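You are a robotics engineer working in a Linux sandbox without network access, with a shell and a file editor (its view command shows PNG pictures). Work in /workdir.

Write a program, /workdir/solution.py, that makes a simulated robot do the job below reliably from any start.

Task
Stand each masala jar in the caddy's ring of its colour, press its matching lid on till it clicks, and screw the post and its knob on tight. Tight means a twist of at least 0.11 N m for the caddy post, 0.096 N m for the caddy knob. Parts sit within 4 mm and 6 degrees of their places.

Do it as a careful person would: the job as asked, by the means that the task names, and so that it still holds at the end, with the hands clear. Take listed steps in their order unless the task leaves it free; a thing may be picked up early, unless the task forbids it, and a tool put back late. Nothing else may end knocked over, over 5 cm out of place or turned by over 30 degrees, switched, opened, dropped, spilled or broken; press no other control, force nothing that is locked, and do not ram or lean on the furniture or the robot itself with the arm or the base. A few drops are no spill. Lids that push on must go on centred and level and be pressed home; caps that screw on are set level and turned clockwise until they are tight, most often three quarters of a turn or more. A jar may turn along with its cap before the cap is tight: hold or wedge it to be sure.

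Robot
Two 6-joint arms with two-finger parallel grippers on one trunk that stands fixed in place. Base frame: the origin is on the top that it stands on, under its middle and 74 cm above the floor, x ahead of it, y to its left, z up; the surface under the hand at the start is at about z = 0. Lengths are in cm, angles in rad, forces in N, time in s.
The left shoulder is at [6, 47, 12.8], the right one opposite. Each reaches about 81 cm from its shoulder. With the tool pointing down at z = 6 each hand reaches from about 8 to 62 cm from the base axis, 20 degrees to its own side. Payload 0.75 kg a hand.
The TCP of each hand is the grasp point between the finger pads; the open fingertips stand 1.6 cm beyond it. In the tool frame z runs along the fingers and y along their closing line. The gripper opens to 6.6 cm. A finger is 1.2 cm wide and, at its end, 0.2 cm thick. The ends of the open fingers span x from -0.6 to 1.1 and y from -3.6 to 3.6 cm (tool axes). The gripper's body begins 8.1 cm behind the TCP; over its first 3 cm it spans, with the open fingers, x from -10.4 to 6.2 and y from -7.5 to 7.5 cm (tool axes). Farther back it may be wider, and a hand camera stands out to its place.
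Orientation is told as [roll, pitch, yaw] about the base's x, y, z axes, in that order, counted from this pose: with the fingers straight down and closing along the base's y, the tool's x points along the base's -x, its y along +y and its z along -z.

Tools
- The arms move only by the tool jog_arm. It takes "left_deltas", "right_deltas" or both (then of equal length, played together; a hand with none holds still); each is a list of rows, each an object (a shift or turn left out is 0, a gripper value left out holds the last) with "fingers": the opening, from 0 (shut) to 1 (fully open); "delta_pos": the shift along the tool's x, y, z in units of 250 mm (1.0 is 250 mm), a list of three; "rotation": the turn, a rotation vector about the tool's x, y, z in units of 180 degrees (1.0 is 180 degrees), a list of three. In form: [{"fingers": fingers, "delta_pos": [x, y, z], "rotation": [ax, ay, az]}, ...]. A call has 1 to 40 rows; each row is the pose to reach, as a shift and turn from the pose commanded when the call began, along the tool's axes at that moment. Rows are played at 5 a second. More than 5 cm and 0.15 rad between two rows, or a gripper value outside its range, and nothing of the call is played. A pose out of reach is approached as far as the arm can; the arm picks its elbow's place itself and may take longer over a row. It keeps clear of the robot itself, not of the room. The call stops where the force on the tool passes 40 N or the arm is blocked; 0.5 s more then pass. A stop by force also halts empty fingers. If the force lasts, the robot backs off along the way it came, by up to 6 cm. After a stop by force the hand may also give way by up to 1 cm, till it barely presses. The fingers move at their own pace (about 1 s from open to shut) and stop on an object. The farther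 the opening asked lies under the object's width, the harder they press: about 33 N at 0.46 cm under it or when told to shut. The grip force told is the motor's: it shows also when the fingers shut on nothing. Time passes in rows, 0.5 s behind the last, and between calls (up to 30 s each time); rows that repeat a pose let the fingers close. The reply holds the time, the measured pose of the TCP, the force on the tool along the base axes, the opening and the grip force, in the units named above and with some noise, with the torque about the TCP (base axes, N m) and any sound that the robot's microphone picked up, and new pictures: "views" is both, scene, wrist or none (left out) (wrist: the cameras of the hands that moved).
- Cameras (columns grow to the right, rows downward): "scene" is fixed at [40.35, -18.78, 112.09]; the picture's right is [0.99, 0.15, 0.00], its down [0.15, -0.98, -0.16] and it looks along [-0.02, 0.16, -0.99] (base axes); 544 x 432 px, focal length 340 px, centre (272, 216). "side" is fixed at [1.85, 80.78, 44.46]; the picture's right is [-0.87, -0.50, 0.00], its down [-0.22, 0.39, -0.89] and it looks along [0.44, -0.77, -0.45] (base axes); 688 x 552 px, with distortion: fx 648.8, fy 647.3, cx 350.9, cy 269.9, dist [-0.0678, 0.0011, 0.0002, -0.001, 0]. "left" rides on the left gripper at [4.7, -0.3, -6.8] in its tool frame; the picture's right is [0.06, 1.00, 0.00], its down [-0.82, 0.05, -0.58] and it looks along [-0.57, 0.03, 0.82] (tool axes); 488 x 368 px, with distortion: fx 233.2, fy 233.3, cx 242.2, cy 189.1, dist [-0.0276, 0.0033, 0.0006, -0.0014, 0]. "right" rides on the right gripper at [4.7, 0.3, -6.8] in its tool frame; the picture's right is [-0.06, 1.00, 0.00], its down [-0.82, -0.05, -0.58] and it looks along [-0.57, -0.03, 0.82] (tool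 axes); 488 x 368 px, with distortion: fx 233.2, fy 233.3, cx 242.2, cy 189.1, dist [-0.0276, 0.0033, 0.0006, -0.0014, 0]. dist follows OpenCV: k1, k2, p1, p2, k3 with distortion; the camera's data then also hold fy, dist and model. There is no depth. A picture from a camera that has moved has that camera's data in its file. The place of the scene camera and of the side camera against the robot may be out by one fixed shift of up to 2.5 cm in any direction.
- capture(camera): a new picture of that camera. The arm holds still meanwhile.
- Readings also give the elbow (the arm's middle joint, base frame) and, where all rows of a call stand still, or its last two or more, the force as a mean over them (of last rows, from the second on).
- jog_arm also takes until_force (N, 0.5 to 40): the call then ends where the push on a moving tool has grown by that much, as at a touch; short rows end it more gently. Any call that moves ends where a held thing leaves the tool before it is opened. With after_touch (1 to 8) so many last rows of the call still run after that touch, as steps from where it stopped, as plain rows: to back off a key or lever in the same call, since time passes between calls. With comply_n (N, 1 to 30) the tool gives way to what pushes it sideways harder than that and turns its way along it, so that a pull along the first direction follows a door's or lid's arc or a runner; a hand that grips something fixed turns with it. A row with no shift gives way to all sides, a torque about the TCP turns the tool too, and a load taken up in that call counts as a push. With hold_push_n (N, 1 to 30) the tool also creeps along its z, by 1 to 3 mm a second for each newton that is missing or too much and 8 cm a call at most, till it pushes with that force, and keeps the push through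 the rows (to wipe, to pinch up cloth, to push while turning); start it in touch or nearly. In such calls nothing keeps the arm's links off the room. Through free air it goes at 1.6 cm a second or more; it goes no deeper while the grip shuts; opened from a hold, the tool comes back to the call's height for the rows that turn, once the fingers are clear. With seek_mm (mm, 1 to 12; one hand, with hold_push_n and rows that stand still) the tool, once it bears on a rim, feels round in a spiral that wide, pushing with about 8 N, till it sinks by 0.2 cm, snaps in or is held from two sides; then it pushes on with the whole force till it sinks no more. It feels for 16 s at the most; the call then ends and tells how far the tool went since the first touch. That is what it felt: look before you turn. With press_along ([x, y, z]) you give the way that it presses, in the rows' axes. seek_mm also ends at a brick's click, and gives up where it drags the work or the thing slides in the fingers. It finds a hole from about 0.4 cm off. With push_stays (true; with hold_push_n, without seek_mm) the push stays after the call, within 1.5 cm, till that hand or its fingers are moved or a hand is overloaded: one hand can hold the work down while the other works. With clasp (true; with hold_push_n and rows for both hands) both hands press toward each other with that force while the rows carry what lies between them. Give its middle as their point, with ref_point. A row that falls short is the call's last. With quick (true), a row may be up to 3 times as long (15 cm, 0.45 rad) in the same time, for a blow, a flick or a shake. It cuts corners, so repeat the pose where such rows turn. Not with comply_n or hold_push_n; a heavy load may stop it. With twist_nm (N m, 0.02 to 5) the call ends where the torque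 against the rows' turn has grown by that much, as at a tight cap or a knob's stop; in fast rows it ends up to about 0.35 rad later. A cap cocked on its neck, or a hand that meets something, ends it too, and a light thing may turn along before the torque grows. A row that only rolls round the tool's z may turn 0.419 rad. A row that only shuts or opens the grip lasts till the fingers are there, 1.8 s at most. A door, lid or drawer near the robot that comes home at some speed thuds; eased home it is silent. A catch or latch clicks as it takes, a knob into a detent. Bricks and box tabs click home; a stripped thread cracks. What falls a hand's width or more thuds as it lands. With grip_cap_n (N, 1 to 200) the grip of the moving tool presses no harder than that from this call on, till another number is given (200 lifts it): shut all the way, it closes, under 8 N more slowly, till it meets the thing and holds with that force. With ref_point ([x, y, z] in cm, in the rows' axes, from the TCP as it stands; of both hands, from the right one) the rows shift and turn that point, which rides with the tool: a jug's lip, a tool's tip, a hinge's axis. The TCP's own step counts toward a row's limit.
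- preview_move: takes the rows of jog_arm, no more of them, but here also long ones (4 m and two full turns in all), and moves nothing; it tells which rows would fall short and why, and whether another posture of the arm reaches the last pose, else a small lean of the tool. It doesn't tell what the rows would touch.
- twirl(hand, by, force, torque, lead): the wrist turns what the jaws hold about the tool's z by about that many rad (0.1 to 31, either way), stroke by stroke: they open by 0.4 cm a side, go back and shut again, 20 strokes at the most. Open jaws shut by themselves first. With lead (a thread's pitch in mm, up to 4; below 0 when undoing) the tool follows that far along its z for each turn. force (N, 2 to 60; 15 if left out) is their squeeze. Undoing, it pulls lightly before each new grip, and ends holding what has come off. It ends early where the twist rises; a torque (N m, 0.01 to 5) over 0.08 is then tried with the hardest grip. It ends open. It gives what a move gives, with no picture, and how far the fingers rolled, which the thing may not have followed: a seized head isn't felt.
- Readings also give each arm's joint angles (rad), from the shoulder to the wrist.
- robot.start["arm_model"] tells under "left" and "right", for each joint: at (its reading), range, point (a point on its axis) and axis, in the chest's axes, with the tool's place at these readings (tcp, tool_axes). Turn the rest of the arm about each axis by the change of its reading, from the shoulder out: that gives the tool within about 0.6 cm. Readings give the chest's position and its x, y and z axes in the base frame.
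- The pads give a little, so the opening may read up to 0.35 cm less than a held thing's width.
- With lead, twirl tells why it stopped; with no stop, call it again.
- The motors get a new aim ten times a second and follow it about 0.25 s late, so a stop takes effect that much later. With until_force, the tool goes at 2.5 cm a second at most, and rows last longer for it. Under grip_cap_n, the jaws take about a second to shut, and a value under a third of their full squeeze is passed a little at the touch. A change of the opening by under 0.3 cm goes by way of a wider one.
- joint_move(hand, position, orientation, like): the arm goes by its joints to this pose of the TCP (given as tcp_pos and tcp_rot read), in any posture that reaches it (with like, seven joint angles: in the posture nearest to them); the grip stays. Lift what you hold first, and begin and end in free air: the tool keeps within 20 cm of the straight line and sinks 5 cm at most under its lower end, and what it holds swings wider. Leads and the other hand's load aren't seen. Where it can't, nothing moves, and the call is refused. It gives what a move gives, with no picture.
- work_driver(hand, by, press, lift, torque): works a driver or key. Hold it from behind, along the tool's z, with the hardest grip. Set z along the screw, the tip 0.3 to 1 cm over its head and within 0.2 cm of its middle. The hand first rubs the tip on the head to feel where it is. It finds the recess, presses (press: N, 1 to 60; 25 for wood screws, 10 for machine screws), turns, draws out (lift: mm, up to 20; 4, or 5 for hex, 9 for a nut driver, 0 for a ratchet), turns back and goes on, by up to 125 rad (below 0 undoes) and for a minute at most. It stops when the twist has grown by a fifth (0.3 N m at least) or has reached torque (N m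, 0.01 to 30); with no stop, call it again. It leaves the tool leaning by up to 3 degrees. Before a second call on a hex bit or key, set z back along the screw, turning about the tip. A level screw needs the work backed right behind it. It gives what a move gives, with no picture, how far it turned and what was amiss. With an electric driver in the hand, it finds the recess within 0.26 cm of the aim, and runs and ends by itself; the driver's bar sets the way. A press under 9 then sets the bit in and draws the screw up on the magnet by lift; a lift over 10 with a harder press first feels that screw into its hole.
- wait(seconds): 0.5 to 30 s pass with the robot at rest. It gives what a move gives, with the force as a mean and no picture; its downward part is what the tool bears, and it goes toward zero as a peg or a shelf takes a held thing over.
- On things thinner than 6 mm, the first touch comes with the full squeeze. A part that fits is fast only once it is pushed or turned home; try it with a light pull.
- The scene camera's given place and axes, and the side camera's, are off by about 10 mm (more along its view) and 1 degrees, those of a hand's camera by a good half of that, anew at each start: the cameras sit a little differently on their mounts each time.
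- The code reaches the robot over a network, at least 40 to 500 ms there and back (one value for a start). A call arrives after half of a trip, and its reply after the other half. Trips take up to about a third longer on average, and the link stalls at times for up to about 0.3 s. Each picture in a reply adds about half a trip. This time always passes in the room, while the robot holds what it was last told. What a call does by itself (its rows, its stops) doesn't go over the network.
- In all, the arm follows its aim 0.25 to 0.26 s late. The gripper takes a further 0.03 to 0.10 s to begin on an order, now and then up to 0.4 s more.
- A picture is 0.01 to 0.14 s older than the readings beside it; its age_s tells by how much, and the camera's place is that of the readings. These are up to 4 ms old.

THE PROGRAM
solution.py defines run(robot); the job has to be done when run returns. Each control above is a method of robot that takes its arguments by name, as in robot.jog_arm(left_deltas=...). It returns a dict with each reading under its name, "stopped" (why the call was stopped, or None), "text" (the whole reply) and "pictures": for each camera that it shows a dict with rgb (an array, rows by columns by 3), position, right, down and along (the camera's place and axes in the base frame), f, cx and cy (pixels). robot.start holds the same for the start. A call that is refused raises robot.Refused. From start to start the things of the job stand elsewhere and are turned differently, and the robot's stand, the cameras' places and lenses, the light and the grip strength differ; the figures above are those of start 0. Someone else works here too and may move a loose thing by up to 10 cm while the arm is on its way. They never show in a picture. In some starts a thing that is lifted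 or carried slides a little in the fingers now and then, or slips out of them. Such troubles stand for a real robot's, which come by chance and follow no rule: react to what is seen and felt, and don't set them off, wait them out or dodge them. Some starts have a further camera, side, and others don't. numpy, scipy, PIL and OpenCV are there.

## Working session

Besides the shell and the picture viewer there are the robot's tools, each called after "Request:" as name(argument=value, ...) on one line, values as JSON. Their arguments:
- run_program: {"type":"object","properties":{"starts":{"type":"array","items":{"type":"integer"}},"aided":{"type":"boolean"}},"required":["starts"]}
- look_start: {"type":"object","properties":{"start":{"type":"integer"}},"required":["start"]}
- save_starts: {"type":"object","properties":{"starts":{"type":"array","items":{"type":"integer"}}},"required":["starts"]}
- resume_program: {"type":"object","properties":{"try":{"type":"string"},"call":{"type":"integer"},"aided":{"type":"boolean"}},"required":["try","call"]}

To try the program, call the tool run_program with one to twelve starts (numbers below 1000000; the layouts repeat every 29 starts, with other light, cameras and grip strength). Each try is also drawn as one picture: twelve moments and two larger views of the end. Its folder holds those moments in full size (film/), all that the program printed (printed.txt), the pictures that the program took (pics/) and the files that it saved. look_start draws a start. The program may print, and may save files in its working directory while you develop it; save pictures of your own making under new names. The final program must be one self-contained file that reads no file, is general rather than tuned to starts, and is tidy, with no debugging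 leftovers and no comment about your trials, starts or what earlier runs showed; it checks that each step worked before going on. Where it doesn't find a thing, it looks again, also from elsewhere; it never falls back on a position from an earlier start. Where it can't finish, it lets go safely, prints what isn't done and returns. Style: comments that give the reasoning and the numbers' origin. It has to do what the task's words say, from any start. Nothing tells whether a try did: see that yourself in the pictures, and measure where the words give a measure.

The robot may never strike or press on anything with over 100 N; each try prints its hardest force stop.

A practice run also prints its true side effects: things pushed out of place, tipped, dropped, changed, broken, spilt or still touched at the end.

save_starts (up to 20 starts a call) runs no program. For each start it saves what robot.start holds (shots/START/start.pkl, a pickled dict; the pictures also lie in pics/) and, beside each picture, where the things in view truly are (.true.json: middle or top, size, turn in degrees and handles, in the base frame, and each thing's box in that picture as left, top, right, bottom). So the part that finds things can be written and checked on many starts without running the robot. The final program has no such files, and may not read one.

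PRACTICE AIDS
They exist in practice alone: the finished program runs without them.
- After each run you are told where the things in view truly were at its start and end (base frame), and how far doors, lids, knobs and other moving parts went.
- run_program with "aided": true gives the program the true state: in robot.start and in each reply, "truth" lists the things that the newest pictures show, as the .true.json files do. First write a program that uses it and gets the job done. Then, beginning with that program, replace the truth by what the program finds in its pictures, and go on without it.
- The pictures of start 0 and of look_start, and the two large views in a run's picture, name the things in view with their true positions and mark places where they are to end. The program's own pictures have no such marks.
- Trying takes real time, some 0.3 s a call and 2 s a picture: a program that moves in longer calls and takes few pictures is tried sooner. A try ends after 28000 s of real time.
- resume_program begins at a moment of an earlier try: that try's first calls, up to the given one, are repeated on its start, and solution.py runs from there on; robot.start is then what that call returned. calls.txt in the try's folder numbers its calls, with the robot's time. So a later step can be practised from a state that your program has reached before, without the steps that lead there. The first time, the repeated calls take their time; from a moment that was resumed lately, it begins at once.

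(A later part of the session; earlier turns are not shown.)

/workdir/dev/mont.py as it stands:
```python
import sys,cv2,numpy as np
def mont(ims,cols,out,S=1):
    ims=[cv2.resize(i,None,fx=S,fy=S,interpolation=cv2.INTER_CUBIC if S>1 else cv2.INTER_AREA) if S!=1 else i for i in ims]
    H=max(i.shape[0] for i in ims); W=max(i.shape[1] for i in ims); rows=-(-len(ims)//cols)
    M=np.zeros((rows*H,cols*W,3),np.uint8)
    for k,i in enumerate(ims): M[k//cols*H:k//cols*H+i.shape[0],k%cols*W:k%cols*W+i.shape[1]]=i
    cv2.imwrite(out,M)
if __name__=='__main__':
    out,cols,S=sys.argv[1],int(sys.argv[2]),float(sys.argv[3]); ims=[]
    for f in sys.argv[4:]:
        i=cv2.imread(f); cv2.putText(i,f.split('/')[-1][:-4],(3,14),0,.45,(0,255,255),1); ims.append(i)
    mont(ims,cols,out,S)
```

```bash
cd /workdir; for x in 111:161 111:255 112:148 121:112 121:159; do r=runs/038_start${x%:*}; echo == $x; grep -n "\[${x#*:}\] load" -B10 -A6 $r/detail.txt | grep "plan \|load\|put_down\|bring_over [lr]\|fit pick\|fit spot" | cut -c1-150; done; rm -f /tmp/m.png; python3 dev/mont.py /tmp/m.png 2 0.7 runs/038_start111/ov/161.jpg runs/038_start112/ov/148.jpg runs/038_start121/ov/112.jpg runs/038_start113/ov/312.jpg
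```

```text
== 111:161
168-[153 t=350.5] plan yellow jar
169-  plan left lean 0.00 yaws -0.64 -1.32 from [47.313 16.537  0.2  ] wait [18.    -0.178  0.   ]
171-  [155] fit spot: d [ 0.113 -0.021 -0.431] turn [-0. -0.  0.] sup 0.63 n 68 sd [0.091 0.078 0.328]
173-  [157] fit pick: d [-0.03  -0.01   0.221] turn [-0. -0. -0.] sup 0.50 n 53 sd [0.062 0.06  0.14 ]
177-[160 t=365.7] put_down left  
178:  [161] load: d [ 0.366  0.072 -0.39 ] turn [-0.245 -0.     0.   ] foot [0.567 0.072 5.659] at [18.215 -0.093  3.729]
182-  [166] fit spot: d [-0.085  0.005 -0.073] turn [0. 0. 0.] sup 1.00 n 110 sd [0.048 0.044 0.173]
== 111:255
301-[247 t=547.1] plan purple jar
302-  plan right lean 0.00 yaws 1.32 0.77 from [18.121 -0.485  0.103] wait None
304-  [249] fit spot: d [ 0.024  0.202 -0.86 ] turn [ 0. -0.  0.] sup 0.68 n 72 sd [0.073 0.092 0.318]
306-  [251] fit pick: d [ 0.001 -0.053  0.186] turn [ 0.  0. -0.] sup 0.44 n 47 sd [0.06  0.071 0.128]
310-[254 t=563.8] bring_over right 
311:  [255] load: d [ 0.345  0.042 -0.411] turn [-0.074  0.276  0.   ] foot [0.667 0.042 5.678] at [ 35.202 -10.598   9.133]
315-  [257] load: d [ 0.005 -0.006  0.012] turn [ 0.005 -0.021 -0.   ] foot [0.672 0.036 5.691] at [ 37.769 -16.036   3.796]
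== 112:148
190-[141 t=273.6] plan white jar
191-  plan left lean 0.00 yaws -0.31 -0.83 from [48.272 33.679  0.2  ] wait None
193-  [142] fit spot: d [ 0.153 -0.013 -0.4  ] turn [-0. -0.  0.] sup 0.69 n 74 sd [0.075 0.066 0.264]
195-  [144] fit pick: d [ 0.051 -0.078  0.043] turn [-0. -0. -0.] sup 0.45 n 48 sd [0.067 0.064 0.13 ]
199-[147 t=284.1] bring_over left 
200:  [148] load: d [ 0.454  0.027 -0.461] turn [-0.014 -0.035 -0.001] foot [0.726 0.027 5.551] at [44.035 15.722 10.458]
204-  [150] load: d [-0.006  0.003 -0.019] turn [ 0.001 -0.093  0.   ] foot [0.72  0.03  5.531] at [38.569 11.663  4.199]
== 121:112
118-[104 t=230.2] plan white jar
119-  plan left lean 0.00 yaws -0.72 -0.86 from [36.939 19.599  0.2  ] wait None
121-  [106] fit spot: d [ 0.15  -0.23  -0.695] turn [-0. -0.  0.] sup 0.55 n 59 sd [0.09  0.103 0.33 ]
123-  [108] fit pick: d [-0.048  0.136  0.684] turn [-0. -0. -0.] sup 0.59 n 63 sd [0.059 0.053 0.121]
127-[111 t=244.1] bring_over left 
128:  [112] load: d [ 0.289  0.058 -0.335] turn [-0.543  0.008  0.   ] foot [0.574 0.058 5.653] at [45.515 10.035  8.928]
132-  [114] load: d [-0.004 -0.002 -0.015] turn [-0.002 -0.028  0.   ] foot [0.569 0.056 5.638] at [39.563  7.625  3.913]
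== 121:159
196-[151 t=314.2] plan purple jar
197-  plan left lean 0.00 yaws -0.32 -1.43 from [40.669 35.636  0.2  ] wait [12.    3.56  0.  ]
199-  [153] fit spot: d [ 0.129 -0.058 -0.137] turn [-0. -0. -0.] sup 0.57 n 62 sd [0.095 0.074 0.314]
201-  [155] fit pick: d [-0.052  0.063  0.188] turn [-0.  0. -0.] sup 0.52 n 55 sd [0.07  0.053 0.138]
205-[158 t=328.2] put_down left  
206:  [159] load: d [ 0.299  0.031 -0.358] turn [-0.082 -0.169 -0.   ] foot [0.646 0.031 5.577] at [12.168  3.83   3.566]
210-  [164] fit spot: d [ 0.002 -0.17  -0.145] turn [-0. -0.  0.] sup 0.99 n 106 sd [0.047 0.059 0.184]
```

View /tmp/m.png

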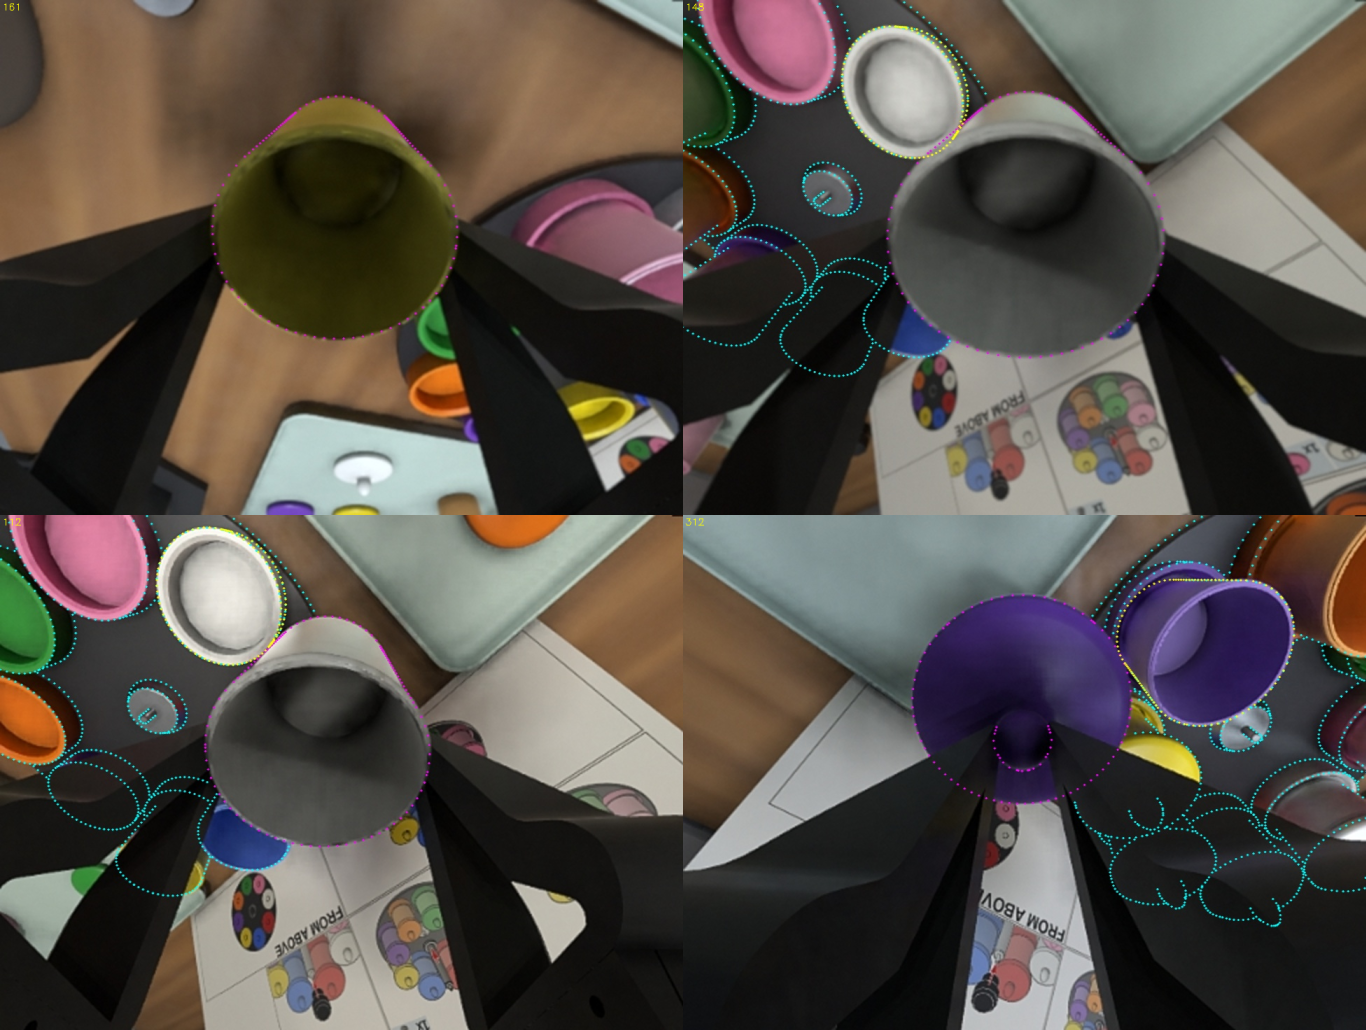

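```bash
cd /workdir && ls src dev && wc -l src/*.py && cat src/a_head.py src/b_view.py src/c_shape.py
```

```text
dev:
__pycache__
build.sh
cal1.py
cal2.py
cal3.py
cal4.py
cover.py
cover2.py
cover3.py
driver.py
dry.py
dv.py
e.sh
ed.py
exp.py
fing.py
fing2.py
harness.py
hist.py
lag.py
lag2.py
lay.py
lib0.py
mont.py
prev_exp.py
rect.py
replay.py
scr.py
show.sh
sol.py
t1.py
t10.py
t11.py
t12.py
t13.py
t14.py
t15.py
t16.py
t17.py
t18.py
t19.py
t2.py
t20.py
t21.py
t22.py
t23.py
t24.py
t25.py
t26.py
t3.py
t30.py
t31.py
t32.py
t33.py
t4.py
t5.py
t6.py
t7.py
t8.py
t9.py
up.py
vis0.py
watch.py
x_twist.py

src:
a_head.py
b_view.py
c_shape.py
d_arm.py
e_find.py
f_bench.py
g_job.py
  101 src/a_head.py
  181 src/b_view.py
  139 src/c_shape.py
  284 src/d_arm.py
   87 src/e_find.py
  145 src/f_bench.py
  699 src/g_job.py
 1636 total
"""Assemble the spice caddy: eight jars, their lids, then the post and its knob.

The arms' readings are off by up to 6 degrees, so each arm first calibrates itself and its camera
on the caddy.  Every part is then measured from close by before it is gripped, again in the
fingers, and once more where it was put.  Lengths are in cm, angles in rad, forces in N.
"""
import itertools
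import re

import cv2
import numpy as np
from scipy.optimize import least_squares, linear_sum_assignment
from scipy.spatial.transform import Rotation

UP = np.array([0.0, 0.0, 1.0])
LEVEL = np.eye(3)


class Trouble(Exception):
    """A step did not work; the message says what was seen or felt."""


# ---------------------------------------------------------------- geometry and kinematics

def turn(vector):
    """Rotation matrix (or matrices) of a rotation vector."""
    return Rotation.from_rotvec(vector).as_matrix()


def turn_vector(matrix):
    return Rotation.from_matrix(matrix).as_rotvec()


def about_y(angle):
    c, s = np.cos(angle), np.sin(angle)
    return np.array([[c, 0, s], [0, 1, 0], [-s, 0, c]])


def about_z(angle):
    c, s = np.cos(angle), np.sin(angle)
    return np.array([[c, -s, 0], [s, c, 0], [0, 0, 1]])


def heading(angle):
    return np.array([np.cos(angle), np.sin(angle), 0.0])


def bearing(vector):
    return np.arctan2(vector[1], vector[0])


def wrap(angle):
    return (angle + np.pi) % (2 * np.pi) - np.pi


def apart(a, b):
    """Horizontal distance."""
    return np.hypot(a[..., 0] - b[..., 0], a[..., 1] - b[..., 1])


def tilt(axes):
    """Angle between a thing's own z axis and the vertical."""
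    return np.arccos(np.clip(axes[2, 2], -1, 1))


FINGERS_DOWN = np.diag([-1.0, 1.0, -1.0])


def tool_axes(yaw, lean=0.0):
    """Fingers down, then leant by `lean` so that they point toward the heading `yaw`."""
    return about_z(yaw) @ about_y(-lean) @ FINGERS_DOWN


# Links of robot.start["arm_model"]; the upper arm is cranked forward by CRANK.
SHOULDER = {"left": np.array([6.0, 47.0, 12.8]), "right": np.array([6.0, -47.0, 12.8])}
UPPER_ARM, FOREARM, HAND, CRANK = 30.59, 30.0, 19.97, 0.1958
JOINT_LOW = np.array([-3.054, -1.815, CRANK + 0.04, -3.054, -1.83, -3.054])   # the elbow stays bent
JOINT_HIGH = np.array([3.054, 1.222, 3.107, 3.054, 2.199, 3.054])


def forward(side, q):
    """TCP position and tool axes at the joint angles q."""
    axes = about_z(q[0])
    elbow = SHOULDER[side] + axes @ about_y(q[1] + CRANK)[:, 2] * UPPER_ARM
    axes = axes @ about_y(q[1] + q[2])
    wrist = elbow + axes[:, 2] * FOREARM
    axes = axes @ about_z(q[3]) @ about_y(q[4]) @ about_z(q[5])
    return wrist + axes[:, 2] * HAND, axes


def inverse(side, tcp, axes):
    """Joint angles, elbow up.  Beyond reach the elbow comes out straight."""
    wrist = tcp - axes[:, 2] * HAND - SHOULDER[side]
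    bend = np.arccos(np.clip((wrist @ wrist - UPPER_ARM ** 2 - FOREARM ** 2)
                             / (2 * UPPER_ARM * FOREARM), -1, 1))
    rise = (np.arctan2(np.hypot(wrist[0], wrist[1]), wrist[2])
            - np.arctan2(FOREARM * np.sin(bend), UPPER_ARM + FOREARM * np.cos(bend)))
    rest = (about_z(bearing(wrist)) @ about_y(rise + bend)).T @ axes
    return np.array([bearing(wrist), rise - CRANK, bend + CRANK, np.arctan2(rest[1, 2], rest[0, 2]),
                     np.arccos(np.clip(rest[2, 2], -1, 1)), np.arctan2(rest[2, 1], -rest[2, 0])])


# ---------------------------------------------------------------- pictures

# Three edges of a finger's silhouette as the hand camera sees them, each from its first to its
# second point: tool x, y beyond half the opening, tool z.  Triangulated from several openings.
FINGER_EDGES = np.array([[[1.31, 1.33, -0.98], [0.82, 0.135, 1.59]],
                         [[0.62, -0.01, 1.62], [-0.10, -0.01, 1.64]],
                         [[-0.35, 0.04, 1.17], [-2.65, 0.68, -5.05]]])


def finger_outline(opening):
    """Points along both fingers' silhouettes, and tangents, in the tool frame."""
    points, tangents = [], []
    for mirror in (-1, 1):
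        for (first, last), count in zip(FINGER_EDGES + [0, opening / 2, 0], (14, 6, 20)):
            points.append(np.linspace(first, last, count) * [1, mirror, 1])
            tangents.append(np.tile((last - first) * [1, mirror, 1] * mirror, (count, 1)))
    return np.vstack(points), np.vstack(tangents)


class View:
    """A picture with the place and axes of its camera."""

    def __init__(self, picture):
        self.rgb = np.ascontiguousarray(picture["rgb"])
        self.eye = np.array(picture["position"], float)
        self.axes = Rotation.from_matrix(np.array(
            [picture["right"], picture["down"], picture["along"]], float).T).as_matrix()
        self.focal = np.array([picture["f"], picture.get("fy", picture["f"])])
        self.middle = np.array([picture["cx"], picture["cy"]]) - 0.5   # pixel centres are whole
        self.lens = np.array(picture.get("dist", np.zeros(5)), float)
        lab = cv2.cvtColor(self.rgb.astype(np.float32) / 255, cv2.COLOR_RGB2Lab)
        self.lab = lab * np.float32([1.0, 1.5, 1.5])   # colour counts more than shading
        self.clear = np.zeros(self.rgb.shape[:2], np.float32)
        self.clear[4:-4, 4:-4] = 1

    def pixels(self, local):
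        """Where points given in the camera's own frame show in the picture."""
        depth = np.maximum(local[..., 2], 1e-3)
        x, y = np.clip(local[..., 0] / depth, -3, 3), np.clip(local[..., 1] / depth, -3, 3)
        r2 = np.minimum(x * x + y * y, 4)
        k1, k2, p1, p2, _ = self.lens
        gain = 1 + r2 * (k1 + r2 * k2)
        return np.stack([x * gain + 2 * p1 * x * y + p2 * (r2 + 2 * x * x),
                         y * gain + 2 * p2 * x * y + p1 * (r2 + 2 * y * y)], -1) * self.focal + self.middle

    def project(self, points):
        return self.pixels((points - self.eye) @ self.axes)

    def normals(self, points, tangents):
        """Pixels of outline points and the outline's unit normals there."""
        at = self.project(points)
        along = self.project(points + 0.01 * tangents) - at
        along /= np.linalg.norm(along, axis=-1, keepdims=True) + 1e-12
        return at, np.stack([along[..., 1], -along[..., 0]], -1)

    def mask(self, points):
        """Leave out what lies behind a convex body, given by points on it."""
        ahead = points[(points - self.eye) @ self.axes[:, 2] > 1]
        if len(ahead):
            cv2.fillConvexPoly(self.clear, cv2.convexHull(np.int32(self.project(ahead))), 0)

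    def mask_fingers(self, tcp, axes, opening):
        """Leave out the fingers and all that lies outward of them, with a margin of 4 px."""
        for mirror in (-1, 1):
            edges = (FINGER_EDGES + [0, opening / 2, 0]) * [1, mirror, 1]
            corners = self.project(tcp + edges.reshape(-1, 3) @ axes.T)
            far = 600 * np.array([mirror, 0])
            foot = 3 * corners[-1] - 2 * corners[-2]
            tip = [corners[2, 0], corners[1, 1] - 2]
            polygon = np.int32([corners[0] + far, *corners[:2], tip, *corners[2:], foot, foot + far])
            cv2.fillPoly(self.clear, [polygon], 0)
            cv2.polylines(self.clear, [polygon], True, 0, 7)


def sample(image, at):
    """Bilinear samples of an image at an array of pixels; zero outside it."""
    flat = at.reshape(-1, 2).astype(np.float32)
    padded = np.zeros((len(flat) // 1024 + 1, 1024, 2), np.float32)   # remap takes no long rows
    padded.reshape(-1, 2)[:len(flat)] = flat
    values = cv2.remap(image, padded, None, cv2.INTER_LINEAR)
    return values.reshape((-1,) + image.shape[2:])[:len(flat)].reshape(at.shape[:-1] + image.shape[2:])


def seen_colour(views, points):
    """Median RGB at some points of the room."""
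    pixels = []
    for view in views:
        at = view.project(points)
        pixels.append(sample(view.rgb, at)[sample(view.clear, at) > 0.5])
    return np.median(np.vstack(pixels), 0) if sum(map(len, pixels)) else np.ones(3)


def find_edges(view, at, normals, window, least=2.5):
    """The strongest edge near each pixel, sought along its normal: pixels and which were found."""
    steps = np.arange(-window - 1, window + 1.01, 0.5)
    across = at[:, None] + normals[:, None] * steps[:, None]
    profile = sample(view.lab, across)
    slope = np.linalg.norm(profile[:, 2:] - profile[:, :-2], axis=2)
    steps = steps[1:-1]
    peak = (slope[:, 1:-1] >= slope[:, :-2]) & (slope[:, 1:-1] > slope[:, 2:])
    peak &= sample(view.clear, across[:, 2:-2]) > 0.5
    merit = peak * np.sqrt(slope[:, 1:-1]) * np.exp(-0.5 * (steps[1:-1] / (0.8 * window)) ** 2)
    rows, best = np.arange(len(at)), merit.argmax(1) + 1
    before, top, after = slope[rows, best - 1], slope[rows, best], slope[rows, best + 1]
    shift = steps[best] + 0.25 * (before - after) / np.minimum(before - 2 * top + after, -1e-6)
    found = (merit.max(1) > 0) & (top > least)
    return at + normals * np.where(found, shift, 0)[:, None], found


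def climb(score, spread, rounds=7, tries=500):
    """Maximise score(rows of parameters) by random search that narrows on the best so far."""
    generator = np.random.default_rng(0)
    best, spread = np.zeros(len(spread)), np.array(spread, float)
    for _ in range(rounds):
        rows = best + generator.normal(size=(tries, len(spread))) * spread
        rows[0] = best
        scores = score(rows)
        best, spread = rows[scores.argmax()], spread * 0.6
    return best, scores.max()


class Fit:
    """A model's pose as found in pictures, with the edge pixels that bear it out."""

    def __init__(self, place, axes):
        self.place, self.axes = np.array(place, float), axes
        self.matches = []    # per view: model points, their edge pixels, normals
        self.support = 0.0   # share of the visible outline that lies on an edge
        self.count = 0
        self.spread = np.full(6, np.inf)


WIDE = (12, 10, 8, 6, 5, 4, 3, 2, 2)   # search windows, in px, for a rough first guess


def fit_outline(views, outline, place, axes, slack, windows=(5, 4, 3, 2, 2), hidden=None):
    """Move a model till its outline lies on the pictures' edges.

    outline(eye) gives points and tangents in the model's frame.  slack holds the standard
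    deviations of the first guess: three shifts and three turns, along the base axes.
    """
    slack = np.maximum(np.array(slack, float), 1e-5)
    change = np.zeros(6)
    fit = Fit(place, axes)
    for window in windows:
        fit.matches, visible = [], 0
        for view in views:
            points, tangents = outline(fit.axes.T @ (view.eye - fit.place))
            world = fit.place + points @ fit.axes.T
            at, normals = view.normals(world, tangents @ fit.axes.T)
            shown = sample(view.clear, at) > 0.5
            if hidden is not None:
                shown &= ~hidden(view.eye, world)
            edge, found = find_edges(view, at, normals, window)
            found &= shown
            visible += shown.sum()
            fit.matches.append((points[found], edge[found], normals[found]))

        def misses(x):
            moved = turn(x[3:]) @ axes
            return np.concatenate([((view.project(place + x[:3] + points @ moved.T) - edge) * normals).sum(1)
                                   for view, (points, edge, normals) in zip(views, fit.matches)])

        miss = misses(change)
        slopes = np.array([(misses(change + step) - miss) / 1e-4 for step in np.eye(6) * 1e-4]).T
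        step, scale = np.zeros(6), max(0.5, window / 4)
        for _ in range(6):   # reweighted least squares, so that false edges count little
            weight = 1 / (scale ** 2 + (miss + slopes @ step) ** 2)
            stiffness = slopes.T @ (slopes * weight[:, None]) + np.diag(slack ** -2)
            step = -np.linalg.solve(stiffness, slopes.T @ (weight * miss) + change / slack ** 2)
        change += step
        fit.place, fit.axes = place + change[:3], turn(change[3:]) @ axes
    close = np.abs(misses(change)) < 0.8
    ends = np.cumsum([len(points) for points, _, _ in fit.matches])
    fit.matches = [tuple(part[keep] for part in match)
                   for match, keep in zip(fit.matches, np.split(close, ends[:-1]))]
    fit.count, fit.support = close.sum(), close.sum() / max(visible, 1)
    fit.spread = np.sqrt(np.diag(np.linalg.inv(stiffness)))
    return fit


# ---------------------------------------------------------------- the parts' shapes

class Shape:
    """A round part, given by its profile: (radius, height) from the foot up.

    It is pinched `pinch` above its foot, where the shut fingers read `width`.  From very close,
    its outline is to be trusted from the height `sharp` up.
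    """

    def __init__(self, name, profile, pinch=None, width=None, creases=(), sharp=-1):
        self.name, self.pinch, self.width, self.creases, self.sharp = name, pinch, width, creases, sharp
        self.r, self.z = np.array(profile, float).T
        self.radius, self.height = self.r.max(), self.z.max()
        self.tiers = [(r, z) for r, z in profile if not ((self.r >= r) & (self.z > z)).any()]
        # Outward normal of the underside, of each band between two circles, and of the top.
        normals = np.vstack([[0, -1], np.c_[np.diff(self.z), -np.diff(self.r)], [0, 1]])
        self.normals = normals / np.linalg.norm(normals, axis=1, keepdims=True)

    def blocks(self, eye, points, margin=0.0):
        """Which points the part hides from the eye; all in the part's own frame."""
        rays = eye - points
        rays /= np.linalg.norm(rays, axis=1, keepdims=True)
        span = self.radius + self.height / 2
        middle = np.maximum((([0, 0, self.height / 2] - points) * rays).sum(1), span + 0.2)
        walk = points[:, None] + rays[:, None] * (middle[:, None] + np.linspace(-span, span, 60))[..., None]
        radius = np.interp(walk[..., 2], self.z, self.r + margin, left=0, right=0)
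        return (np.hypot(walk[..., 0], walk[..., 1]) < radius).any(1)

    def outline(self, eye, spacing=0.3):
        """Points and tangents of the silhouette and the visible creases, seen from the eye."""
        distance, toward = max(np.hypot(eye[0], eye[1]), 1e-6), bearing(eye)
        points, tangents = [], []
        for i, (r, z) in enumerate(zip(self.r, self.z)):
            angle = np.linspace(0, 2 * np.pi, int(2 * np.pi * r / spacing) + 6, endpoint=False)
            below, above = (n_r * (distance * np.cos(angle - toward) - r) + n_z * (eye[2] - z) > 0
                            for n_r, n_z in self.normals[i:i + 2])
            (r0, z0), (r1, z1) = self.normals[i:i + 2]
            if r0 * z1 > z0 * r1:   # only a convex corner can be seen in silhouette
                angle = angle[below | above if i in self.creases else below != above]
                points.append(np.c_[r * np.cos(angle), r * np.sin(angle), np.full(len(angle), z)])
                tangents.append(np.c_[-np.sin(angle), np.cos(angle), np.zeros(len(angle))])
            grazing = (r - z1 / r1 * (eye[2] - z)) / distance if i + 1 < len(self.r) and r1 > 0.01 else 2
            if abs(grazing) < 1:
                for angle in toward + np.array([-1, 1]) * np.arccos(grazing):
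                    first, last = (self.r[k] * heading(angle) + self.z[k] * UP for k in (i, i + 1))
                    count = int(np.linalg.norm(last - first) / spacing) + 1
                    points.append(first + (np.arange(count)[:, None] + 0.5) / count * (last - first))
                    tangents.append(np.tile(last - first, (count, 1)))
        points, tangents = np.vstack(points), np.vstack(tangents)
        seen = ~self.blocks(eye, points, -0.04)
        return points[seen], tangents[seen]

    def hull(self, place, axes):
        """Points all over the part's surface, in a given pose."""
        return place + np.vstack([circles(z * UP[None], r, 16)[0] for r, z in zip(self.r, self.z)]) @ axes.T

    def sharp_outline(self, eye):
        points, tangents = self.outline(eye)
        return points[points[:, 2] > self.sharp], tangents[points[:, 2] > self.sharp]


# Profiles fitted to close pictures from several sides.
JAR = Shape("jar", [(2.53, 0), (2.87, 6.2), (2.8, 6.4)], 4.9, 5.43)
LID = Shape("lid", [(3.2, 0), (3.2, 0.52), (2.7, 0.98), (0.72, 1.4), (0.75, 2.0), (0.62, 2.4),
                    (0.33, 2.87), (0.1, 3.0)], 2.0, 1.38)
POST = Shape("post", [(1.55, 0), (1.55, 0.45), (0.88, 0.6), (0.88, 10.32), (0.8, 10.4), (0.29, 10.41),
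                      (0.29, 11.38), (0.18, 11.5)], 6.8, 1.66, creases=(4,), sharp=10)   # its shaft mirrors
KNOB = Shape("knob", [(1.22, 0), (1.22, 1.6), (1.82, 1.62), (1.82, 2.95), (1.5, 3.3)], 1.7, 3.62)
# The caddy is a round plate with eight rings and, in its middle, a hub that bears the post's stud.
PLATE = Shape("plate", [(12.5, 0), (12.5, 1.0)])
RING = Shape("ring", [(3.26, 0), (3.26, 1.8)], creases=(1,))
HUB = Shape("hub", [(1.95, 0), (1.62, 0.73), (0.28, 0.75), (0.28, 2.0)], creases=(1,))

# The rings follow each other counter-clockwise in this order; the numbers are OpenCV hues.
HUES = {"blue": 112, "red": 0, "white": None, "pink": 168,
        "green": 60, "orange": 13, "purple": 135, "yellow": 26}
COLOURS = list(HUES)
RINGS = 9.09 * np.array([heading(i * np.pi / 4) for i in range(8)])
RING_TOP = PLATE.height + RING.height


def circles(centres, radius, count):
    """Points and tangents of level circles."""
    spokes = np.array([heading(a) for a in np.linspace(0, 2 * np.pi, count, endpoint=False)])
    return ((centres[:, None] + radius * spokes).reshape(-1, 3),
            np.tile(np.cross(UP, spokes), (len(centres), 1)))


RING_OUTLINE = circles(RINGS + RING_TOP * UP, RING.radius, 48)


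def colour_maps(view):
    """For each colour, how well every pixel and its neighbours match it, from 0 to 1."""
    hue, saturation, value = cv2.split(cv2.cvtColor(view.rgb, cv2.COLOR_RGB2HSV).astype(np.float32))
    maps = {}
    for colour, own in HUES.items():
        if own is None:
            match = np.clip((50 - saturation) / 20, 0, 1) * np.clip((value - 80) / 30, 0, 1)
        else:
            match = np.exp(-0.5 * (((hue - own + 90) % 180 - 90) / 5) ** 2) * (value > 30)
            match *= np.clip((saturation - (60 if colour in ("pink", "green", "purple") else 130)) / 40, 0, 1)
        maps[colour] = cv2.GaussianBlur((match * view.clear).astype(np.float32), (0, 0), 2)
    return maps


def ring_score(view, maps, places, axes, tops=(RING_TOP,) * 8):
    """How well the rings' colours show where each of many poses of the caddy would put them.

    tops are the heights of the rings, or of the jars or lids that fill them.
    """
    total = 0
    for colour, ring, top in zip(COLOURS, RINGS, tops):
        points = circles((ring + top * UP)[None], 2.7, 10)[0]
        world = places[:, None] + points @ np.swapaxes(axes, -1, -2)
        total = total + sample(maps[colour], view.project(world)).mean(1) * (0.3 if colour == "white" else 1)
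    return total


def search_caddy(view, near, within, tops=(RING_TOP,) * 8):
    """By its ring colours alone, the caddy's score (up to 7.3), place and axes."""
    maps = colour_maps(view)
    grid = np.mgrid[-within:within + 0.1:1.5, -within:within + 0.1:1.5, 0:1].reshape(3, -1).T + near
    yaws = np.radians(np.arange(0, 360, 9))
    scores = np.array([ring_score(view, maps, grid, about_z(yaw), tops) for yaw in yaws])
    i, j = np.unravel_index(scores.argmax(), scores.shape)
    x, score = climb(lambda x: ring_score(view, maps, grid[j] + x * [1, 1, 0], turn((yaws[i] + x[:, 2:]) * UP), tops),
                     [0.8, 0.8, 0.08], rounds=4)
    return score, grid[j] + x * [1, 1, 0], about_z(yaws[i] + x[2])


def match_rings(view, place, axes):
    """The empty caddy's pose, free in all six ways, in the picture of an uncalibrated camera."""
    maps = colour_maps(view)
    x, _ = climb(lambda x: ring_score(view, maps, place + x[:, :3], turn(x[:, 3:]) @ axes),
                 [2, 2, 1, 0.05, 0.05, 0.1])
    return fit_outline([view], lambda eye: RING_OUTLINE, place + x[:3], turn(x[3:]) @ axes,
                       [2, 2, 2, 0.1, 0.1, 0.1], (10, 8, 8, 6, 6, 4, 4, 3, 2, 2))
```

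```bash
cd /workdir && cat src/d_arm.py
```

```text
# ---------------------------------------------------------------- one arm and its camera

OPEN = 6.6   # the gripper's full opening
EASY_REACH, FULL_REACH = 60.15, 60.48   # shoulder to wrist with the elbow still bent by 0.25 and 0.12 rad


class Arm:
    """An arm, driven in true poses: its readings corrected by the calibrated joint offsets."""

    def __init__(self, robot, side):
        self.robot, self.side, self.shoulder = robot, side, SHOULDER[side]
        self.offsets = np.zeros(6)
        self.reply = robot.start
        self.aim = tcp, axes = self.reading()   # the pose last commanded, in the readings' terms
        self.picture = robot.start["pictures"][side]
        first = View(self.picture)
        self.given_mount = self.mount = (axes.T @ (first.eye - tcp), axes.T @ first.axes)
        self.parked = False
        self.lean = None    # the lean of its trip, until that has ended well
        self.white = None   # what white looks like to its camera
        self.load = None    # the part in its fingers,
        self.foot = self.load_axes = None   # and that part's foot and axes in the tool frame
        self.clicked = False   # whether a click was heard since it took that part
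        self.caddy = None   # place and axes of the caddy as this arm measures them

    def reading(self):
        return (np.array(self.reply[self.side + "_tcp_pos"]),
                Rotation.from_euler("xyz", self.reply[self.side + "_tcp_rot"]).as_matrix() @ FINGERS_DOWN)

    def to_true(self, tcp, axes):
        return forward(self.side, inverse(self.side, tcp, axes) + self.offsets)

    def to_read(self, tcp, axes):
        """The pose to command, kept inside the joints' ranges: a row that fell short would leave
        the robot's commanded pose, from which all rows count, unknown."""
        joints = inverse(self.side, *self.within_reach(tcp, axes, FULL_REACH)) - self.offsets
        return forward(self.side, np.clip(joints, JOINT_LOW + 0.04, JOINT_HIGH - 0.04))

    @property
    def pose(self):
        return self.to_true(*self.reading())

    @property
    def opening(self):
        return self.reply[self.side + "_width"]

    @property
    def holds(self):
        return self.load is not None and abs(self.opening - self.load.shape.width) < 0.5

    @property
    def push(self):
        """How hard the hand presses down, within about 3 N of friction."""
        return self.reply[self.side + "_force"][2]

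    @property
    def twist(self):
        """How hard the hand has last turned clockwise, less the 0.035 N m of its roll joint's friction."""
        return -np.dot(self.reply[self.side + "_ft_torque"], self.reading()[1][:, 2]) - 0.035

    def load_points(self):
        """The rim of the held part's foot in the tool frame, as balls without radius.  A long
        part gets room to slide down."""
        if not self.load:
            return np.zeros((0, 4))
        shape = self.load.shape
        rim = circles(min(shape.pinch + 2.5 - shape.height, 0) * UP[None], shape.radius, 8)[0]
        return np.c_[self.foot + rim @ self.load_axes.T, np.zeros(8)]

    def mount_view(self, view):
        """Give a view of this arm's camera the place that the calibration says it had."""
        view.tcp, view.tool = forward(self.side, view.joints + self.offsets)
        view.eye, view.axes = view.tcp + view.tool @ self.mount[0], view.tool @ self.mount[1]

    def view(self):
        """The hand camera's picture in the last reply."""
        self.picture = self.reply["pictures"][self.side]
        view = View(self.picture)
        view.joints = inverse(self.side, *self.reading())
        self.mount_view(view)
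        view.mask_fingers(view.tcp, view.tool, self.opening)
        return view

    def own_view(self):
        """The last picture with its camera given in the tool frame, and the fingers as they are now."""
        view = View(self.picture)
        view.eye, view.axes = self.mount
        view.mask_fingers(np.zeros(3), LEVEL, self.opening)
        return view

    def match_fingers(self, views):
        """Edges of the open fingers in the mean of some views, where the room blurs away."""
        view = View({**self.picture, "rgb": np.mean([v.rgb for v in views], 0).astype(np.uint8)})
        view.eye, view.axes = self.given_mount
        points, tangents = finger_outline(self.opening)
        inward = view.normals(points, tangents)[1]
        light = cv2.GaussianBlur(np.minimum(view.lab[..., 0], 30), (0, 0), 1.5)

        def darker_inside(shifts):
            at = view.project(points + shifts[:, None])
            return sum((sample(light, at - gap * inward) - sample(light, at + gap * inward)).mean(1)
                       for gap in (2, 5, 10, 18))

        shift, _ = climb(darker_inside, [0.8, 0.8, 0.8], rounds=9, tries=1500)
        return view, fit_outline([view], lambda eye: (points, tangents), shift, LEVEL,
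                                 [1, 1, 1, 0.02, 0.02, 0.02])

    def adjust(self, views, matches, fingers=None):
        """Fit the joint offsets, the camera's mount and the caddy's pose to all edges at once."""
        place, axes = self.caddy
        # What to expect: offsets mostly in the wrist, the mount within 0.6 cm and 0.6 degrees.
        slack = np.r_[np.radians([0.5, 1, 1, 3, 3, 3]), [0.5] * 3, [0.01] * 3, 3, 3, 0.1, 0.2]

        def misses(x):
            self.offsets = x[:6]
            self.mount = (self.given_mount[0] + x[6:9], turn(x[9:12]) @ self.given_mount[1])
            self.caddy = (place * [1, 1, 0] + x[12:15], about_z(x[15]) @ axes)
            parts = []
            for view, (points, edge, normals) in zip(views, matches):
                self.mount_view(view)
                parts.append(((view.project(self.caddy[0] + points @ self.caddy[1].T) - edge) * normals).sum(1))
            if fingers:
                view, (points, edge, normals) = fingers[0], fingers[1].matches[0]
                view.eye, view.axes = self.mount
                parts.append(3 * ((view.project(points) - edge) * normals).sum(1))
            return np.concatenate(parts + [2 * x / slack])

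        best = least_squares(misses, np.zeros(16), x_scale=slack).x
        return np.sqrt(np.mean(misses(best)[:-16] ** 2))

    def steps(self, path, step):
        """One pose for each row along a path, within the rows' limits of shift and turn."""
        last, last_axes = self.aim
        poses = []
        for tcp, axes in path:
            way, swing = np.linalg.norm(tcp - last), turn_vector(last_axes.T @ axes)
            count = int(max(way / step, np.linalg.norm(swing) / 0.148)) + 1
            poses += [(last + share * (tcp - last), last_axes @ turn(share * swing))
                      for share in np.arange(1, count + 1) / count]
            last, last_axes = tcp, axes
        return poses

    def move(self, *path, fingers=None, step=4.9, rest=0, look=False, **options):
        """Go through true poses, then stand still for `rest` rows; the view there if `look`.

        A stop that the caller has not asked for is trouble.
        """
        poses = self.steps([self.to_read(*pose) for pose in path] or [self.aim], step)
        poses += poses[-1:] * max(rest, 2 * look)   # a picture needs the arm at rest
        grip = {} if fingers is None else {"fingers": float(np.clip(fingers / OPEN, 0, 1))}
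        for first in range(0, len(poses), 40):
            (start, start_axes), batch = self.aim, poses[first:first + 40]
            rows = [{"delta_pos": (start_axes.T @ (tcp - start) / 25).tolist(),
                     "rotation": (turn_vector(start_axes.T @ axes) / np.pi).tolist(), **grip}
                    for tcp, axes in batch]
            if look and first + 40 >= len(poses):
                options["views"] = "wrist"
            try:
                self.reply = self.robot.jog_arm(**{self.side + "_deltas": rows}, **options)
            except self.robot.Refused as refusal:
                raise Trouble(f"the {self.side} arm refused a move: {refusal}") from refusal
            self.clicked |= bool(re.search("heard.*(snap|click)", self.reply["text"]))
            short = "out of reach" in self.reply["text"] or np.linalg.norm(self.reading()[0] - batch[-1][0]) > 5
            self.aim = self.reading() if self.reply["stopped"] or short else batch[-1]
            if short and not self.reply["stopped"]:
                raise Trouble(f"the {self.side} arm fell short of its aim")
            if self.reply["stopped"] and "twist_nm" not in options:
                raise Trouble(f"the {self.side} arm stopped: {self.reply['stopped']}")
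        return self.view() if look else None

    def arc(self, first, last, bow=0.0):
        """Poses from one to another by the joints' straight way, the height changing evenly;
        half way they are drawn toward the shoulder by `bow`."""
        ends = [inverse(self.side, *first), inverse(self.side, *last)]

        def pose(share):
            q = ends[0] + share * (ends[1] - ends[0])
            tcp, axes = forward(self.side, q)
            tcp[2] = min(tcp[2], first[0][2] + share * (last[0][2] - first[0][2]))
            return tcp - bow * np.sin(np.pi * share) * heading(q[0]), axes

        shares = np.linspace(0, 1, 11)
        poses = [pose(share) for share in shares]
        rows = np.cumsum([0] + [max(np.linalg.norm(b[0] - a[0]) / 4.4,
                                    np.linalg.norm(turn_vector(a[1].T @ b[1])) / 0.135, 1e-6)
                                for a, b in zip(poses, poses[1:])])
        return [pose(share) for share in np.interp(np.linspace(0, rows[-1], int(rows[-1]) + 2), rows, shares)[1:]]

    def swing(self, tcp, axes, **options):
        """Go to a pose along an arc; for moves above everything on the table."""
        return self.move(*self.arc(self.to_true(*self.aim), (tcp, axes)), **options)

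    def shift(self, by, **options):
        """Move the commanded pose along the base axes."""
        tcp, axes = self.to_true(*self.aim)
        return self.move((tcp + by, axes), **options)

    def at(self, point):
        """Where a point of the tool frame is now."""
        tcp, axes = self.pose
        return tcp + axes @ point

    def steer(self, point, goal, axes, **options):
        """The soft joints rest some millimetres off their aim: add what `point` of the tool frame
        is missing to `goal`, and what the tool is missing to `axes`.  Up to 3 mm too low are left
        alone, as friction that changes sides would make the arm hunt."""
        aim, aim_axes = self.to_true(*self.aim)
        miss, swing = goal - self.at(point), turn_vector(axes @ self.pose[1].T)
        if np.linalg.norm(swing) > 0.015:   # less than that is lost in the wrist's friction
            axes = turn(0.8 * swing) @ aim_axes
        else:
            axes = aim_axes
        miss = [0.9 * miss[0], 0.9 * miss[1], miss[2] - np.clip(miss[2], 0, 0.3)]
        return self.move((aim + aim_axes @ point + miss - axes @ point, axes), step=2, **options)

    def centre(self, point, goal, axes, within, tries=4):
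        """Steer sideways only, till the point is over the goal; returns how far off it stays."""
        height = self.at(point)[2]
        for _ in range(tries):
            if apart(self.at(point), goal) > within:
                self.steer(point, np.r_[goal[:2], max(height, self.at(point)[2])], axes)
        return apart(self.at(point), goal)

    def roll(self, point, axes, angle, sink=0.0, **options):
        """Turn the tool clockwise about the vertical through a point of its frame; returns the
        angle that it got.  What the aim is set off from `axes`, to make up for sag, stays put."""
        aim, aim_axes = self.to_true(*self.aim)
        pivot, sag, roll = aim + aim_axes @ point, aim_axes @ axes.T, inverse(self.side, *self.reading())[5]

        def pose(share):
            turned = sag @ about_z(-share * angle) @ axes
            return pivot - share * sink * UP - turned @ point, turned

        self.move(*map(pose, np.linspace(0, 1, int(abs(angle) / 0.145) + 2)[1:]), **options)
        share = 1.0
        if self.reply["stopped"]:   # a stop makes the measured pose the aim, so the sag is made up anew
            share = (inverse(self.side, *self.reading())[5] - roll) / angle
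            self.move(pose(share))
        return share * angle

    def stretch(self, tcp, axes, reach=EASY_REACH):
        """How far a pose lies beyond reach (below 0: within it), measured outward."""
        wrist = tcp - axes[:, 2] * HAND - self.shoulder
        return np.hypot(wrist[0], wrist[1]) - np.sqrt(max(reach ** 2 - wrist[2] ** 2, 0))

    def within_reach(self, tcp, axes, reach=EASY_REACH):
        """The pose, drawn toward the shoulder as far as it has to be."""
        outward = heading(bearing(tcp - axes[:, 2] * HAND - self.shoulder))
        return tcp - max(self.stretch(tcp, axes, reach), 0) * outward, axes

    def rise(self, by):
        """Poses that take the fingers straight up, so that their pads hook under nothing.  Where
        the arm is too short for that, the tool leans."""
        tcp, axes = self.pose[0], self.to_true(*self.aim)[1]
        hinge = np.cross(heading(bearing(tcp - self.shoulder)), UP)
        return [(top, turn(hinge * max(self.stretch(top, axes), 0) / HAND) @ axes)
                for top in (tcp + by / 2 * UP, tcp + by * UP)]

    def calibrate(self, place, axes):
        """Look at the empty caddy with the wrist turned and leant several ways, and adjust."""
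        self.caddy, self.offsets, self.mount = (place, axes), np.zeros(6), self.given_mount
        yaw, distance = bearing(place - self.shoulder), apart(place, self.shoulder)
        views, matches = [], []
        # Distance short of the caddy, shift to the left, height, turn and lean of the tool.
        for back, aside, height, twist, lean in [(9, -4, 17.5, 1, 0), (10, 0, 18, 0, 0), (9, 4, 17.5, -1, 0),
                                                 (16, 0, 17, 0, 0.5), (20, 0, 27, 0, 0.2)]:
            tcp = (self.shoulder * [1, 1, 0] + np.clip(distance - back, 36, 51) * heading(yaw)
                   + aside * heading(yaw + np.pi / 2) + height * UP)
            view = self.swing(tcp, tool_axes(yaw + twist, lean), look=True)
            fit = match_rings(view, *self.caddy)
            if fit.support > 0.6 and fit.count > 120:
                views.append(view)
                matches.append(fit.matches[0])
                self.adjust(views, matches)
        if len(views) < 4:
            raise Trouble(f"the {self.side} camera did not find the caddy's rings")
        fingers = self.match_fingers(views)
        error = self.adjust(views, matches, fingers)
        if fingers[1].support < 0.7 or error > 0.8:
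            raise Trouble(f"the {self.side} arm's calibration does not fit its pictures")
        self.white = seen_colour(views, self.caddy[0] + circles(
            (RINGS[COLOURS.index("white")] + RING_TOP * UP)[None], 2.0, 24)[0] @ self.caddy[1].T)
```

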